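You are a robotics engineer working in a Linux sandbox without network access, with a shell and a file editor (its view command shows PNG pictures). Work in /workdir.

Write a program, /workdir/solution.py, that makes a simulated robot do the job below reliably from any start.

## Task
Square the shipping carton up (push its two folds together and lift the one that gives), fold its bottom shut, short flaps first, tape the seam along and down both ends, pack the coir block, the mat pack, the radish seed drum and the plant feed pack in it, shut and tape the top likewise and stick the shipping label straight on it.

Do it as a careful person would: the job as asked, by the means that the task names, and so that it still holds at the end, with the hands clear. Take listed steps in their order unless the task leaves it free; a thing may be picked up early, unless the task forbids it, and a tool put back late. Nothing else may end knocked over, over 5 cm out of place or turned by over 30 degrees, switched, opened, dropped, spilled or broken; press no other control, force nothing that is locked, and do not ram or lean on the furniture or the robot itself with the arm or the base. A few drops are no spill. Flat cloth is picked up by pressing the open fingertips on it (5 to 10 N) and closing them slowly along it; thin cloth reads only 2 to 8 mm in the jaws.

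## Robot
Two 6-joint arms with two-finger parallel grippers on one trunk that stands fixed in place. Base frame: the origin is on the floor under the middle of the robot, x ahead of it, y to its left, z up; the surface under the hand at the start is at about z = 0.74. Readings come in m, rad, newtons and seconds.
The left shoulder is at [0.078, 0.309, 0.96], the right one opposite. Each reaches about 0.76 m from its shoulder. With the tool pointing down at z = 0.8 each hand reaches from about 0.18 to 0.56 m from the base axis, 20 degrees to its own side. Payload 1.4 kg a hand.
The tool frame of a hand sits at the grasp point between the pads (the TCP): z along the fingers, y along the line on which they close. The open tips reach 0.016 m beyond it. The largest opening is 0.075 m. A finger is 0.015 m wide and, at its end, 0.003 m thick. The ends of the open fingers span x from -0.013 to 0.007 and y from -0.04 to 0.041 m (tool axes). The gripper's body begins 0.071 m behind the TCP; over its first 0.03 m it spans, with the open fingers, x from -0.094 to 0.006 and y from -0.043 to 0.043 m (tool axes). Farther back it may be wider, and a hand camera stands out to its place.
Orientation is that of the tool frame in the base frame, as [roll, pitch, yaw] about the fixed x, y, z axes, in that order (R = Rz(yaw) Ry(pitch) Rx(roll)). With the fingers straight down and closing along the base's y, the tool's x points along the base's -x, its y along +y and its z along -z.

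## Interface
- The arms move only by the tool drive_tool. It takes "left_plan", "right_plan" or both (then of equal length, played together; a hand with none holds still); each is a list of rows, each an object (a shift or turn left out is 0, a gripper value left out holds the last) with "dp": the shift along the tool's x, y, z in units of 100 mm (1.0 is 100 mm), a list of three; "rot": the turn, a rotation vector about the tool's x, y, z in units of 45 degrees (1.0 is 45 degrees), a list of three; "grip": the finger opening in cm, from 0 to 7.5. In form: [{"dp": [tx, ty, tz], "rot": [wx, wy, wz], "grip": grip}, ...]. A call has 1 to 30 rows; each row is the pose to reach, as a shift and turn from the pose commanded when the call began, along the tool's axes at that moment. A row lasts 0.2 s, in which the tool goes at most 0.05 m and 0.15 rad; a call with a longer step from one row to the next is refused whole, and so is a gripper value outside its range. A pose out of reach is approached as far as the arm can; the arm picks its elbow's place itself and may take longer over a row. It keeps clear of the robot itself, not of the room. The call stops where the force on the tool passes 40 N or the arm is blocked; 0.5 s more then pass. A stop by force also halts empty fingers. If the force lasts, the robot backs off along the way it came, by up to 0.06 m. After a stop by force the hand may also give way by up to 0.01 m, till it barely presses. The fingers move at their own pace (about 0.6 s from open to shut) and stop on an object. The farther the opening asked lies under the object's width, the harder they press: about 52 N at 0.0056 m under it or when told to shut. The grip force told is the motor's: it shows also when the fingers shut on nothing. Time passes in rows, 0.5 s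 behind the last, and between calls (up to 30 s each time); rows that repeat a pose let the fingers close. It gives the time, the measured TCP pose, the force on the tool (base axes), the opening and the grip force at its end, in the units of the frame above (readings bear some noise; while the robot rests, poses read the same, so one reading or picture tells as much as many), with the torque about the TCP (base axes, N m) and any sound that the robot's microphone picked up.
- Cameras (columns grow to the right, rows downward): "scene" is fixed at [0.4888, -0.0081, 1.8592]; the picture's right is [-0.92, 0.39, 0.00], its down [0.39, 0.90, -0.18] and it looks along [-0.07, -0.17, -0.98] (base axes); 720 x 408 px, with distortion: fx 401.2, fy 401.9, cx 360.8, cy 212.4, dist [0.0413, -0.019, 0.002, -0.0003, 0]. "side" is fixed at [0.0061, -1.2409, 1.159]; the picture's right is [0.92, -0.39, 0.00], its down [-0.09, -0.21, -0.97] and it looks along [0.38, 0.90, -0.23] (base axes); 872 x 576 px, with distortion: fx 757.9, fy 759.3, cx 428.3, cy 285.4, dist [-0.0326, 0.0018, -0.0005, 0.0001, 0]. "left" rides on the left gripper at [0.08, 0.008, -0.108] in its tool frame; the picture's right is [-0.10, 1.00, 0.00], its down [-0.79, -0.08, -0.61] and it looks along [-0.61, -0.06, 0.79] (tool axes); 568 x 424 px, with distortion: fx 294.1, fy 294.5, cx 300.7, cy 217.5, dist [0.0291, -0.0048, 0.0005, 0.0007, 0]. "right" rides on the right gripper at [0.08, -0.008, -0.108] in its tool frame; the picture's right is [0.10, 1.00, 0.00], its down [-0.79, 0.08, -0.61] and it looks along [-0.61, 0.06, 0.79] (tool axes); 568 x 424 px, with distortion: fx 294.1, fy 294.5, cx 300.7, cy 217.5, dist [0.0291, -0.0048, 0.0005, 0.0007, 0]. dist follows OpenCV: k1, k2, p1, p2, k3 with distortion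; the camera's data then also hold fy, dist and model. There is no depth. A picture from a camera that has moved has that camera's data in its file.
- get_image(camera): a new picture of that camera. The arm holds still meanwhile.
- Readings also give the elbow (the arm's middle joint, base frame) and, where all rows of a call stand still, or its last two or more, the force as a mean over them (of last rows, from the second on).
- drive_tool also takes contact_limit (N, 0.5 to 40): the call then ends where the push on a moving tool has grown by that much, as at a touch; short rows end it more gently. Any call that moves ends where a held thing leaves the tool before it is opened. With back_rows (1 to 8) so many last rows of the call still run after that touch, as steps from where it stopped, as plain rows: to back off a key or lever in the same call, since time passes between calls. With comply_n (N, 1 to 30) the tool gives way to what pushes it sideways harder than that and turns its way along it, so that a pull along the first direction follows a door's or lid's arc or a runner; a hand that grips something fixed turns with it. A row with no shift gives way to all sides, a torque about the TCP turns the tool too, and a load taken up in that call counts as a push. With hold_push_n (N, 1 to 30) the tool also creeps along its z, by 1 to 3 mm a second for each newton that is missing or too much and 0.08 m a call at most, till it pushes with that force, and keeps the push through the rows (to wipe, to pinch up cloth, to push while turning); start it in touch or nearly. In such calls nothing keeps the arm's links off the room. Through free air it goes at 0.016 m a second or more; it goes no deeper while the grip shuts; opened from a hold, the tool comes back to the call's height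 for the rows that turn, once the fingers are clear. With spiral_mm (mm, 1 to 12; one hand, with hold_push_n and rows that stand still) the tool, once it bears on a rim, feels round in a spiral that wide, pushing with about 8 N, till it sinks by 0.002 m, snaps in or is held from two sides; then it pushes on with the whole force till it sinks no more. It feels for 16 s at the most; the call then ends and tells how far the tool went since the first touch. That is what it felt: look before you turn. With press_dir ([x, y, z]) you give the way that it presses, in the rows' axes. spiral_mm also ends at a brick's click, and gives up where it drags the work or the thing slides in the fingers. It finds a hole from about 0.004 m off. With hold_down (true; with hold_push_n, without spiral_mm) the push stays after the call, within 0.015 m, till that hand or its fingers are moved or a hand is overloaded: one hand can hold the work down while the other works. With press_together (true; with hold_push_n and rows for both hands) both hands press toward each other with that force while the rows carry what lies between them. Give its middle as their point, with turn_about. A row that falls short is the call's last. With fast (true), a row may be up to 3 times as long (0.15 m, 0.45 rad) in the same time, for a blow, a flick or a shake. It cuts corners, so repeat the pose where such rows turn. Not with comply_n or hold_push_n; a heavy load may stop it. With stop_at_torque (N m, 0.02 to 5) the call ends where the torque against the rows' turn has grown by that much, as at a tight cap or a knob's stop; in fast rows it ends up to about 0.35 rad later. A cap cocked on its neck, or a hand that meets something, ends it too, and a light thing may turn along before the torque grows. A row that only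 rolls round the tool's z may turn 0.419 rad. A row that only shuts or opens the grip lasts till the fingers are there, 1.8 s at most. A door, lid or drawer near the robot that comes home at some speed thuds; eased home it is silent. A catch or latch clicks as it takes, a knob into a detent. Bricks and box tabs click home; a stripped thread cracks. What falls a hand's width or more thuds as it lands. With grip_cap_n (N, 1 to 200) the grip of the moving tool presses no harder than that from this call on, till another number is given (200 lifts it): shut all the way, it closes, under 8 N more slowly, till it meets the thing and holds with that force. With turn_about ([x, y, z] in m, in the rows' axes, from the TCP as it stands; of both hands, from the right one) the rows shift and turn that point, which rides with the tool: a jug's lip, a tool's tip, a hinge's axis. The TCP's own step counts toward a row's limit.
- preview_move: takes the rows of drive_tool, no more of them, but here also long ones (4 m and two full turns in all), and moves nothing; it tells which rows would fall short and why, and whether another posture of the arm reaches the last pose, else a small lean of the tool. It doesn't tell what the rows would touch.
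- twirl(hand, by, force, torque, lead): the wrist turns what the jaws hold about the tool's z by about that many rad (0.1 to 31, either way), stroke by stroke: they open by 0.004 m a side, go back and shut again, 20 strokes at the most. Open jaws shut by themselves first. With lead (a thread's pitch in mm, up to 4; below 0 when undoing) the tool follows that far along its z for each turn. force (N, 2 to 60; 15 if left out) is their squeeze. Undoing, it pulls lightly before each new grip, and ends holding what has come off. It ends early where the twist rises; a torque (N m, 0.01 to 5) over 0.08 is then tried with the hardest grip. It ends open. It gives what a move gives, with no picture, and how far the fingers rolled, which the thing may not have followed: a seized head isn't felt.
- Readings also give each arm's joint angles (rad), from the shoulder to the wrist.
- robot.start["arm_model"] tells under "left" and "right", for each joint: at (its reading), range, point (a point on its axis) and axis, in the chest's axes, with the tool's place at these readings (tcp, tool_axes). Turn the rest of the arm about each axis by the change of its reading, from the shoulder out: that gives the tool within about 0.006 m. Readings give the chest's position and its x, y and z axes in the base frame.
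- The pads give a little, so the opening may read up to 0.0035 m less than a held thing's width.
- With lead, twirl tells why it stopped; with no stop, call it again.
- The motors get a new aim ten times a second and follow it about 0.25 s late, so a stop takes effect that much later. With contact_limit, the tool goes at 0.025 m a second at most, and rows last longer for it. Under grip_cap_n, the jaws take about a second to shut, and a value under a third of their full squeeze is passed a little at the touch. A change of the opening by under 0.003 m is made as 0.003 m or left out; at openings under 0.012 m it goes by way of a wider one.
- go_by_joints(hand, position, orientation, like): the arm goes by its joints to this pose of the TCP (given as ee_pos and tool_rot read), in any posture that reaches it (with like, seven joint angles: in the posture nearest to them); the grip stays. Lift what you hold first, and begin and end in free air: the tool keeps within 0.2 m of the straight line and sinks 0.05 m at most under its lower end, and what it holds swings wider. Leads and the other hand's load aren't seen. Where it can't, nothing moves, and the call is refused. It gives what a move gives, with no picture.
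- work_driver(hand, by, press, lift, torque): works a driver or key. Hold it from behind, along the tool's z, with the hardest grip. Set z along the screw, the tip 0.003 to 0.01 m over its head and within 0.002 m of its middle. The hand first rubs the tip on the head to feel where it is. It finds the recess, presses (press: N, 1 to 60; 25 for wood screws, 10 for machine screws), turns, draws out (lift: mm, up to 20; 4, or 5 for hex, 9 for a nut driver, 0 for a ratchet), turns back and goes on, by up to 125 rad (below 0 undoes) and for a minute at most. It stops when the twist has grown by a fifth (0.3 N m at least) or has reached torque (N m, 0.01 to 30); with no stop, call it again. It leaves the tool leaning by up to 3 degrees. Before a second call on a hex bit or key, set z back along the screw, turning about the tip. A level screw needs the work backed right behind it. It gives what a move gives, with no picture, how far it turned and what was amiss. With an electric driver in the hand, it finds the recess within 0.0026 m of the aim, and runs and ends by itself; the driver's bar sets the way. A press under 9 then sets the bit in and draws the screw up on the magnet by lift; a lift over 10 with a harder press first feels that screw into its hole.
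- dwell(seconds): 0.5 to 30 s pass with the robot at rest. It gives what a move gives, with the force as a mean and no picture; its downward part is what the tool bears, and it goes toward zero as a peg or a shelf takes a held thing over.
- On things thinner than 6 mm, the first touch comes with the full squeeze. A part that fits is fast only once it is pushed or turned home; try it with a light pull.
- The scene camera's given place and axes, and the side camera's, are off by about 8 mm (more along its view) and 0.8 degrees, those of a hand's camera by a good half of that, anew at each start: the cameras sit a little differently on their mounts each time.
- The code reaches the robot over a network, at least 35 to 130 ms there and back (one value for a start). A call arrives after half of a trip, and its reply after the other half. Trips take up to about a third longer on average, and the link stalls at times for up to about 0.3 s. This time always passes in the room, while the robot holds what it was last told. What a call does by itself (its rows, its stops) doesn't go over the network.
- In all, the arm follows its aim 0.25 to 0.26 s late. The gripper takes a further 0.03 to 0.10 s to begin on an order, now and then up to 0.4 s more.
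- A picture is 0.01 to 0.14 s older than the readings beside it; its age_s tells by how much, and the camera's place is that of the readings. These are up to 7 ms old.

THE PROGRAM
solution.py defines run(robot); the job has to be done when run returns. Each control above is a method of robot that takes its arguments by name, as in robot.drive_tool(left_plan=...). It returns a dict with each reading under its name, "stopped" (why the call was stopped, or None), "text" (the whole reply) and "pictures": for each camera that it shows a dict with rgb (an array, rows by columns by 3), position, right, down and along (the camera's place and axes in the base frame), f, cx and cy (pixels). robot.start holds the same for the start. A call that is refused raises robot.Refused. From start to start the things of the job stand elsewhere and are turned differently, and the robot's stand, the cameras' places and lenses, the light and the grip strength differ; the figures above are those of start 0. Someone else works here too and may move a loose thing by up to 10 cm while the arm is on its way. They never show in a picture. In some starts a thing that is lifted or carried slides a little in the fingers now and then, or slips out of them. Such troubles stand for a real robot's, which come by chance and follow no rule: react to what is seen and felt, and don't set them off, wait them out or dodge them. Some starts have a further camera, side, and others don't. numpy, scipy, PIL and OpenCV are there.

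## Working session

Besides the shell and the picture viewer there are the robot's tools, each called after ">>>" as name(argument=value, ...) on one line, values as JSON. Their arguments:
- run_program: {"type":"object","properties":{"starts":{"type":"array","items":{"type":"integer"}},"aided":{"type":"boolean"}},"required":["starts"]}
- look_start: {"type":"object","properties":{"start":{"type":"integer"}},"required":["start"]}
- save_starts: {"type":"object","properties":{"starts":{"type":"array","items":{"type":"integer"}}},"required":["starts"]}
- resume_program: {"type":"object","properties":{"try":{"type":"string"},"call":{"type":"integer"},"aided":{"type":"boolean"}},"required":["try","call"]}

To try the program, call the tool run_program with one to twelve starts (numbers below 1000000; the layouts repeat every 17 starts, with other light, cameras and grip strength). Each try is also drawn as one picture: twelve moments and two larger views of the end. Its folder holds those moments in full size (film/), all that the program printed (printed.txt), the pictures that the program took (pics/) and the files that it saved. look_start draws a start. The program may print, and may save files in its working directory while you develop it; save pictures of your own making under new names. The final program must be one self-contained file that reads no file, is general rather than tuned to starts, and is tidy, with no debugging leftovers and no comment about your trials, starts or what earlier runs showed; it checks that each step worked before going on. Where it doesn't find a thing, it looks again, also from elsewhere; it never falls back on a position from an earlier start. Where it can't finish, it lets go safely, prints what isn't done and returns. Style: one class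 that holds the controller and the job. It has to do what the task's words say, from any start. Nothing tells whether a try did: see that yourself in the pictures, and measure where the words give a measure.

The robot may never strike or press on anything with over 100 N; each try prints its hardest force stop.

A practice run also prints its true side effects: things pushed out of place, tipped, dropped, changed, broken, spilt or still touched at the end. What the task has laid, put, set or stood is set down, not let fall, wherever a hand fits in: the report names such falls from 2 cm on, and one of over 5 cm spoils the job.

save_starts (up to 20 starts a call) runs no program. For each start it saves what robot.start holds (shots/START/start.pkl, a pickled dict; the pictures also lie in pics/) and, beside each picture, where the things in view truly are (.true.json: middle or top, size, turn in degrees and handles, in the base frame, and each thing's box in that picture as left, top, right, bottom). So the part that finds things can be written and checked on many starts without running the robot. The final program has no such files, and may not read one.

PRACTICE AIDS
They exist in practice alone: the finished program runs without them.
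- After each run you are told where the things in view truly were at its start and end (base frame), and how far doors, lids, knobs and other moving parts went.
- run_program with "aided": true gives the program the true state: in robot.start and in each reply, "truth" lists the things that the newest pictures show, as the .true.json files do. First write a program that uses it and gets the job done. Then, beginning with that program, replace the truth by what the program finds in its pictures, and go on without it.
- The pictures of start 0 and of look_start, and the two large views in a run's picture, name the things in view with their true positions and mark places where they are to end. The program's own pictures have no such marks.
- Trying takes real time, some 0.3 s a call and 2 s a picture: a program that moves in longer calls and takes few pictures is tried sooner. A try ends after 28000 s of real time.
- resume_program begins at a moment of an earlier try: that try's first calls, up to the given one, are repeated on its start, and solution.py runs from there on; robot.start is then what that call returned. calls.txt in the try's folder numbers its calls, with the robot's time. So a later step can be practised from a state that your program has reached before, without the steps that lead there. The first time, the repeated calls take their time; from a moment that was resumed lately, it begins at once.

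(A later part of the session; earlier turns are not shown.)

```bash
cd /workdir && export OMP_NUM_THREADS=1 && cat > /tmp/t.py <<'E'
import sys; sys.path.insert(0,'/workdir')
from off import *
best=[]
for r in sorted(glob.glob('runs/108_*'))[:6]:
    for f in sorted(glob.glob(r+'/view*.pk'))[:60]:
        if 'scene' in f: continue
        v,st=pickle.loads(zlib.decompress(open(f,'rb').read()))
        l=st['things'].get('leaflet')
        if not l: continue
        a,b=np.mgrid[163:-164:-.5,210:-211:-.5]/1000
        pts=l.p+(np.dstack([a,b,0*a+.004])@rot(Y,-55).T+vec(.095,0,.132))@l.R.T
        px=project(v,pts[::20,::20]); vis=sample(v.open.astype(np.float32),px).mean()
        sc=vis**2*cv2.contourArea(np.float32([px[0,0],px[0,-1],px[-1,-1],px[-1,0]]))
        if vis>.75: best.append((sc,f,sample(v.rgb,project(v,pts)))); best=sorted(best,key=lambda b:-b[0])[:2]
print([b[:2] for b in best]); mont([b[2] for b in best],2,760)
E
python3 /tmp/t.py 2>&1 | tail -3
```

```text
[(np.float32(44383.03), 'runs/108_start104/view0021_left.pk'), (np.float32(36114.74), 'runs/108_start109/view0069_right.pk')]
```

View /workdir/v/a.png

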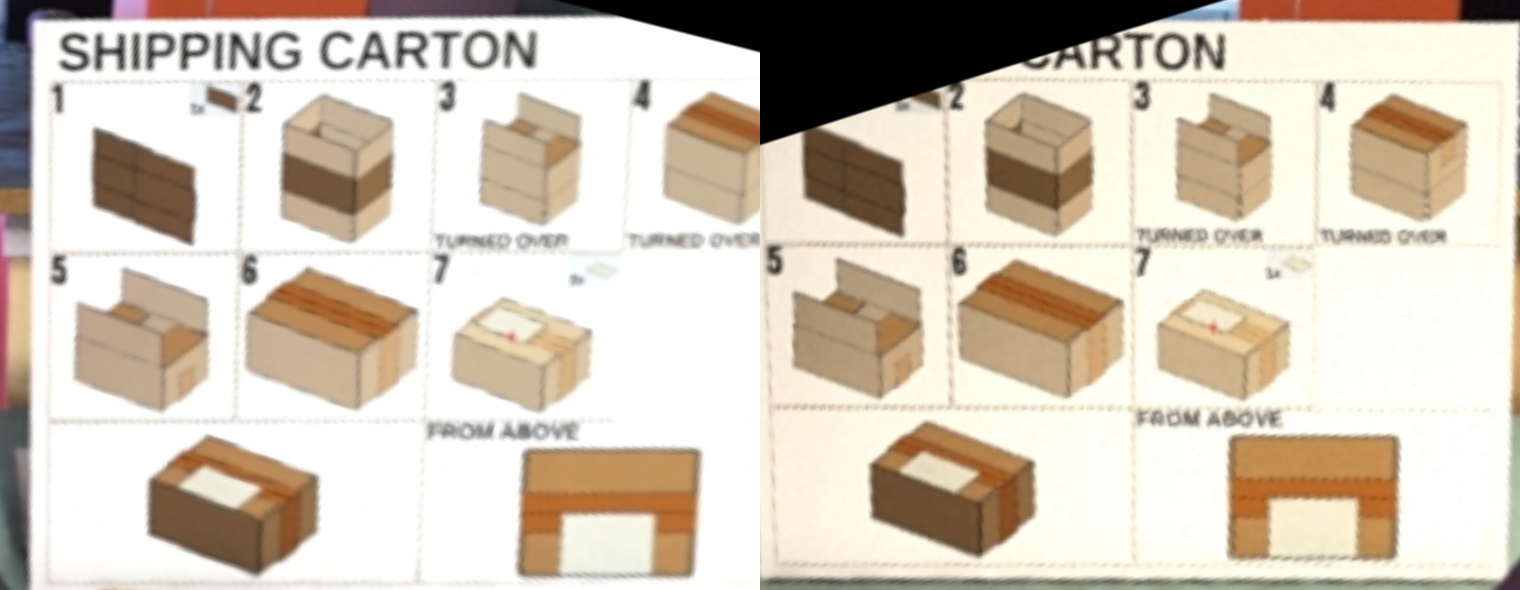

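```bash
cd /workdir && grep -n "self.taped\|peeled" src/*.py | cut -c1-200; grep -n "def lid" -A10 src/*.py; cat ed.py
```

```text
src/30_control.py:24:        self.heard, self.tape_force, self.nudged, self.peeled = "", 7.5, False, False
src/30_control.py:25:        self.taped, self.fallen, self.moved = set(), set(), Counter()
src/50_find.py:55:        return bool(self.taped) and all(np.abs((point - self.lid().p) @ self.lid().R)[:2] < (LENGTH / 2, WIDTH / 2))
src/50_find.py:107:        loose = [(wall, end) for wall in WALLS for end in (-1, 1) if end not in self.taped and guess.angle > 5]
src/50_find.py:108:        spread = np.r_[0.03, 0.03, 0.002, 15, 0.5 if self.taped or guess.angle < 5 else 15, [6] * len(loose)]
src/50_find.py:115:            carton.p = vec(*guess.p[:2], self.table_z - low + CARD * (bool(self.taped) and carton.R[2, 1] > 0.5)) + x[:3]
src/50_find.py:173:        if end and end not in self.taped:
src/50_find.py:195:        if self.peeled:
src/78_label.py:71:        self.peeled = True
src/80_job.py:63:            self.taped.add(self.lid().end)
src/80_job.py:71:        carton, gun, end = self.things["carton"], self.things["gun"], 1 if self.taped else -1
src/80_job.py:80:        if len(self.taped) < 2:
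src/80_job.py:82:            lying = abs(carton.R[2, 2]) > 0.5 and not self.taped
src/80_job.py:151:            left = {"the bottom": -1 not in self.taped, **{f"packing the {name}": name not in self.packed for name in GOODS},
src/80_job.py:152:                    "the top": 1 not in self.taped, "the label": not self.label}
src/60_carton.py:191:    def lid(self):
src/60_carton.py-192-        """The upper face of the standing carton: its middle, and axes along the seam (away), to its left and up."""
src/60_carton.py-193-        carton = self.things["carton"]
src/60_carton.py-194-        yaw = wrap(heading(carton.R[:, 0]) + 45, 180) - 45
src/60_carton.py-195-        p, R = carton.p + (HEIGHT + CARD) / 2 * Z, rot(Z, yaw)
src/60_carton.py-196-        return Record(p=p, R=R, yaw=yaw, end=1 if carton.R[2, 1] > 0 else -1, at=lambda *local: p + R @ vec(*local))
src/60_carton.py-197-
src/60_carton.py-198-    def wall_toward(self, way):
src/60_carton.py-199-        carton = self.things["carton"]
src/60_carton.py-200-        return max(WALLS, key=lambda wall: way @ carton.R @ carton_plates(carton)[wall].axes[:, 2])
src/60_carton.py-201-
import glob
def sub(old,new,n=1):
    F=[f for f in glob.glob('/workdir/src/*.py')+['/workdir/dev.py'] if old in open(f).read()]
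    c=sum(open(f).read().count(old) for f in F)
    if c!=n: print('!!! MATCHES',c,old[:70]); return
    for f in F: t=open(f).read(); open(f,'w').write(t.replace(old,new))
def put(name,new):
    """replaces a whole def"""
    import re
    for f in glob.glob('/workdir/src/*.py'):
        t=open(f).read(); m=re.search(r'^( *)def '+name+r'\(.*\n((\1 .*)?\n)*',t,re.M)
        if m:
            old=m.group(0).rstrip('\n'); new=new.strip('\n')
            open(f,'w').write(t.replace(old,new) if new else t.replace(m.group(0),'')); return
    print('!!! NO DEF',name)
```

```bash
cd /workdir && export OMP_NUM_THREADS=1 && cat > e109.py <<'E'
from ed import *
sub('''    def tape(self):
        """Presses the long flaps down and tapes the seam."""
        self.take_gun(WORKING_GRASP)
        self.hold_flaps()
        if self.tape_seam():
            self.taped.add(self.lid().end)
        self.stow("left", outward=20)
        self.put_down("right", self.arms["right"].load.thing)
''','''    def tape(self, end, reach):
        """Presses the long flaps down, tapes the seam and looks whether the strip reaches far enough down."""
        self.take_gun(WORKING_GRASP)
        self.hold_flaps()
        if self.tape_seam():
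            self.taped.add(end)
        self.stow("left", outward=20)
        self.put_down("right", self.arms["right"].load.thing)
        if self.strip_reach(self.observe(self.things["carton"])) < reach:
            self.taped.discard(end)
''')
sub('''            return f"taping the {part}", self.tape
''','''            return taping, self.tape, end, 0.05 - 0.008 * self.tries[taping]
''')
sub('''            setting, standing = f"setting the carton straight, {part} up", f"standing the carton {part} up at {yaw:.0f} degrees"
            if folded(LONG) and astray > (4 if self.tries[f"taping the {part}"] < 2 else 1.5)''','''            setting, standing = f"setting the carton straight, {part} up", f"standing the carton {part} up at {yaw:.0f} degrees"
            taping = f"taping the {part}"
            if folded(LONG) and astray > (4 if self.tries[taping] < 2 else 1.5)''')
sub('''            self.label = self.find_label(views)
''','''            self.label = self.find_label(views)
        return views
''')
sub('''        return whole
''','''        return whole

    def strip_reach(self, views):
        """How far down the near wall the tape is seen to run. It is less blue than the card."""
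        lid, (down, y) = self.lid(), np.mgrid[14:63:2, -56:57:2] / 1000
        wall = lid.p + np.dstack([0 * y - (LENGTH + CARD) / 2, y, -down]) @ lid.R.T
        view = min(views, key=lambda view: unit(view.p - wall.mean((0, 1))) @ lid.R[:, 0])
        blue = sample(tints(view.rgb), project(view, wall))[..., 2]
        contrast = np.median(blue[:, abs(y[0]) > 0.036], 1) - np.median(blue[:, abs(y[0]) < 0.014], 1)
        log('   check strip', min(down[contrast < 0.1, 0], default=0.064), contrast[::4].round(2))
        return min(down[contrast < 0.1, 0], default=0.064)
''')
sub("np.arange(0, 26, 1.3)","range(26)")
sub("@ out > 0.033:","@ out > 0.031:")
E
python3 e109.py; cat > /tmp/t.py <<'E'
import sys; sys.path.insert(0,'/workdir')
from off import *
import off,re
off.QUIET=True
out=[]
for r in sorted(sum([glob.glob('runs/'+a+'_*') for a in sys.argv[1:]],[])):
    t=open(r+'/log.txt').read()
    for m in re.finditer(r'check tape (\w+).*',t):
        b=re.search(r'\n== (\d+) taping the (\w+)',t[m.end():])
        if not b: continue
        n=int(b[1]); L=[load(f) for f in views(r[5:]) if n-6<=int(f.split('view')[1][:4])<=n]
        if len(L)<3: continue
        st=pickle.loads(zlib.decompress(open(f'{r}/mark_{n}.pk','rb').read()))[2]; s=L[-1][0]; s.things=st['things']
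        out.append((int(1000*s.strip_reach([v for _,v in L[-3:]])),r[5:]+b[2][0]+m[1][0]))
print('N',len(out),[o for o in sorted(out) if o[0]<60])
E
python3 /tmp/t.py 097 098 099 103 106 107 108 2>&1 | tail -1
```

```text
N 155 [(14, '097_start35bF'), (14, '107_start89bF'), (14, '107_start89bF'), (14, '107_start89bF'), (14, '107_start89bF'), (42, '097_start18bT'), (42, '098_start69bT'), (46, '097_start41bT'), (46, '107_start89bT'), (46, '108_start106bT'), (50, '107_start90bT'), (50, '108_start110bT'), (58, '107_start92bT')]
```

```bash
cd /workdir && export OMP_NUM_THREADS=1 && time python3 ends.py 108 2>&1 | tail -3
```

```text
real	0m24.129s
user	0m18.699s
sys	0m2.234s
```

View /workdir/v/a.png

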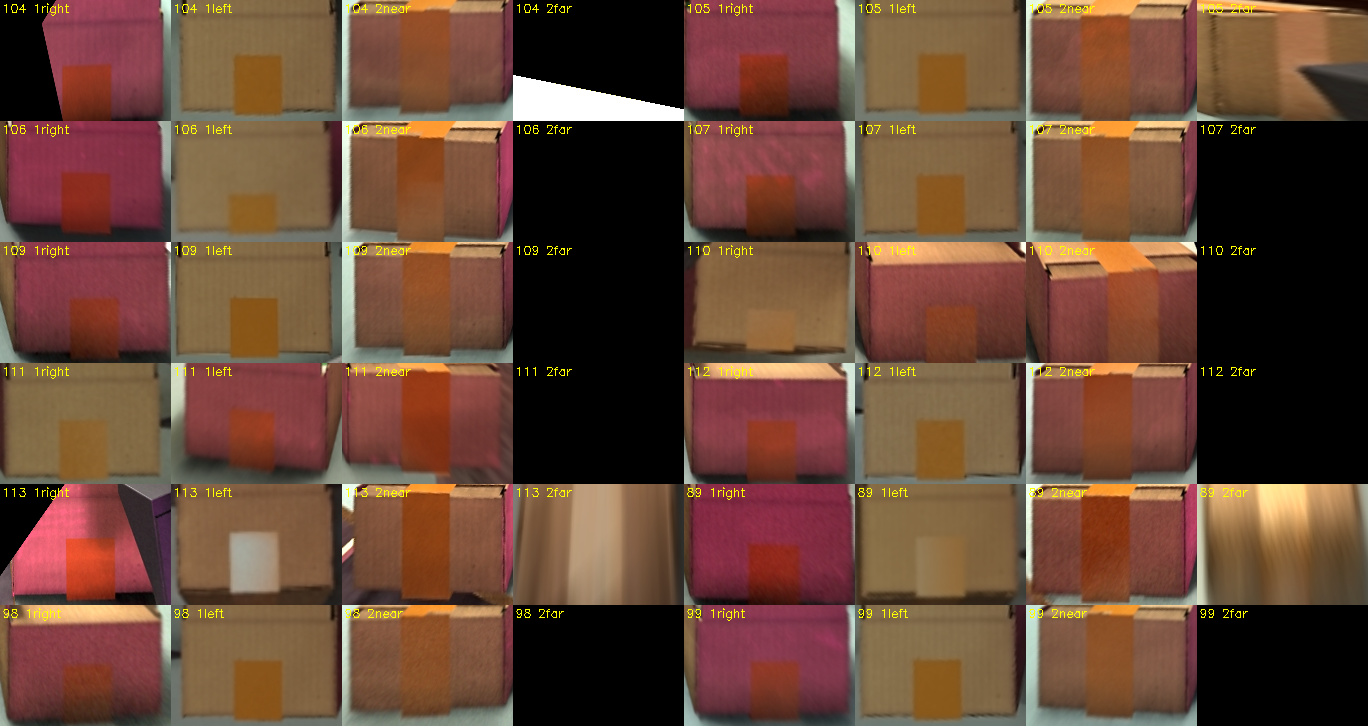

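```bash
cd /workdir && export OMP_NUM_THREADS=1 && python3 - <<'E'
from ed import *
sub('''        contrast = np.median(blue[:, abs(y[0]) > 0.036], 1) - np.median(blue[:, abs(y[0]) < 0.014], 1)
''','''        contrast = abs(np.median(blue[:, abs(y[0]) > 0.036], 1) - np.median(blue[:, abs(y[0]) < 0.014], 1))
''')
sub("It is less blue than the card.","Its hue differs from the card's.")
E
./mk - && cat dry.py | head -40 && grep -n "def observe" -A8 drycls.py; df -h /workdir | tail -1; du -sh runs
```

```text
#!/usr/bin/env python3
"""dry.py [start] : runs solution.py on a purely kinematic stand-in"""
import sys,os,runpy,pickle,json,glob
exec(open('/workdir/src/00_geometry.py').read())
class Fake:
    class Refused(Exception): pass
    def __init__(s,n):
        s.start=pickle.load(open(f'/workdir/shots/{n}/start.pkl','rb'))
        s.start['truth']=sum([json.load(open(f))['things'] for f in glob.glob(f'/workdir/shots/{n}/pics/*.true.json')],[])
        s.n=n; s.st=dict(s.start); s.calls=0
    def setp(s,h,p,R):
        s.st[h+'_ee_pos']=list(p); s.st[h+'_tool_rot']=list(Rotation.from_matrix(R).as_euler('xyz'))
    def drive_tool(s,left_plan=None,right_plan=None,**kw):
        s.calls+=1
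        for h,pl in (('left',left_plan),('right',right_plan)):
            if not pl: continue
            p=np.array(s.st[h+'_ee_pos']); R=Rotation.from_euler('xyz',s.st[h+'_tool_rot']).as_matrix(); a=np.zeros(3); B=np.eye(3)
            for r in pl:
                a1=np.array(r.get('dp',[0,0,0]))/10; B1=spin(np.array(r.get('rot',[0,0,0]))*np.pi/4)
                if np.linalg.norm(a1-a)>0.05 or np.linalg.norm(unspin(B.T@B1))>0.15: raise s.Refused('step')
                a,B=a1,B1
                if 'grip' in r: s.st[h+'_finger_gap']=r['grip']/100
            s.setp(h,p+R@a,R@B)
        s.st['clock']=round(s.st['clock']+0.5+0.2*len(left_plan or right_plan),1)
        return dict(s.st)
    def go_by_joints(s,hand,position,orientation,like=None):
        s.setp(hand,np.array(position),Rotation.from_euler('xyz',orientation).as_matrix()); return dict(s.st)
    def dwell(s,seconds): return dict(s.st)
    def get_image(s,camera): return {'pictures':s.start['pictures'],'stopped':None,'truth':s.start['truth']}
for n in sys.argv[1].split(','):
    os.makedirs(f'/tmp/dry/{n}',exist_ok=True); os.chdir(f'/tmp/dry/{n}'); os.system('rm -f *; cat '+os.environ.get('SOL','/workdir/solution.py')+' /workdir/drycls.py > sol.py')
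    import importlib.util as U; sp=U.spec_from_file_location('sol','sol.py'); m=sys.modules['sol']=U.module_from_spec(sp); sp.loader.exec_module(m)
    f=Fake(int(n)); m.run(f); L=open('log.txt').read().split('\n'); print(n,f.calls,sum(l.startswith('>>') for l in L),'steps',*L[-3:-1],*[l[:150] for l in L if l.startswith('TROUBLE')][:2])
6:    def observe(s,before):
7-        for hand in sorted(SIDE, key=lambda hand: s.aim(hand).p[2]): s.watch(hand)
8-        s.label=s.tries["sticking the label on"]
9-    def confirm(s,name,*h): return s.things[name]
10-    def grasp(s,hand,name,hold,width,force=200): s._w=width; super().grasp(hand,name,hold,width,force); s._w=0
11-    def set_grip(s,hand,opening,force=200):
12-        super().set_grip(hand,opening,force)
13-        if opening==0 and not s.rehearsal: s.reading[hand+'_finger_gap']=s.robot.r.st[hand+'_finger_gap']=getattr(s,"_w",0) or 0.003
14-    def joints(s,hand): return s.arms[hand].q if len(s.arms)==2 else super().joints(hand)
/dev/vda        252G   19G   63G  24% /
17G	runs
```

```bash
cd /workdir && export OMP_NUM_THREADS=1 && sed -i 's/^    def confirm(s,name,\*h): return s.things\[name\]/&\n    def strip_reach(s,v): return 0.06/' drycls.py && time timeout 570 ./dry.py 9 2>&1 | tail -3 | cut -c1-300; rm -rf old/src109; cp -r src old/src109
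```

```text
The carton is packed, taped and labelled.
9 437 26 steps DONE real 276 cpu 266 clock 892.3
real	4m37.002s
user	4m24.845s
sys	0m1.160s
```

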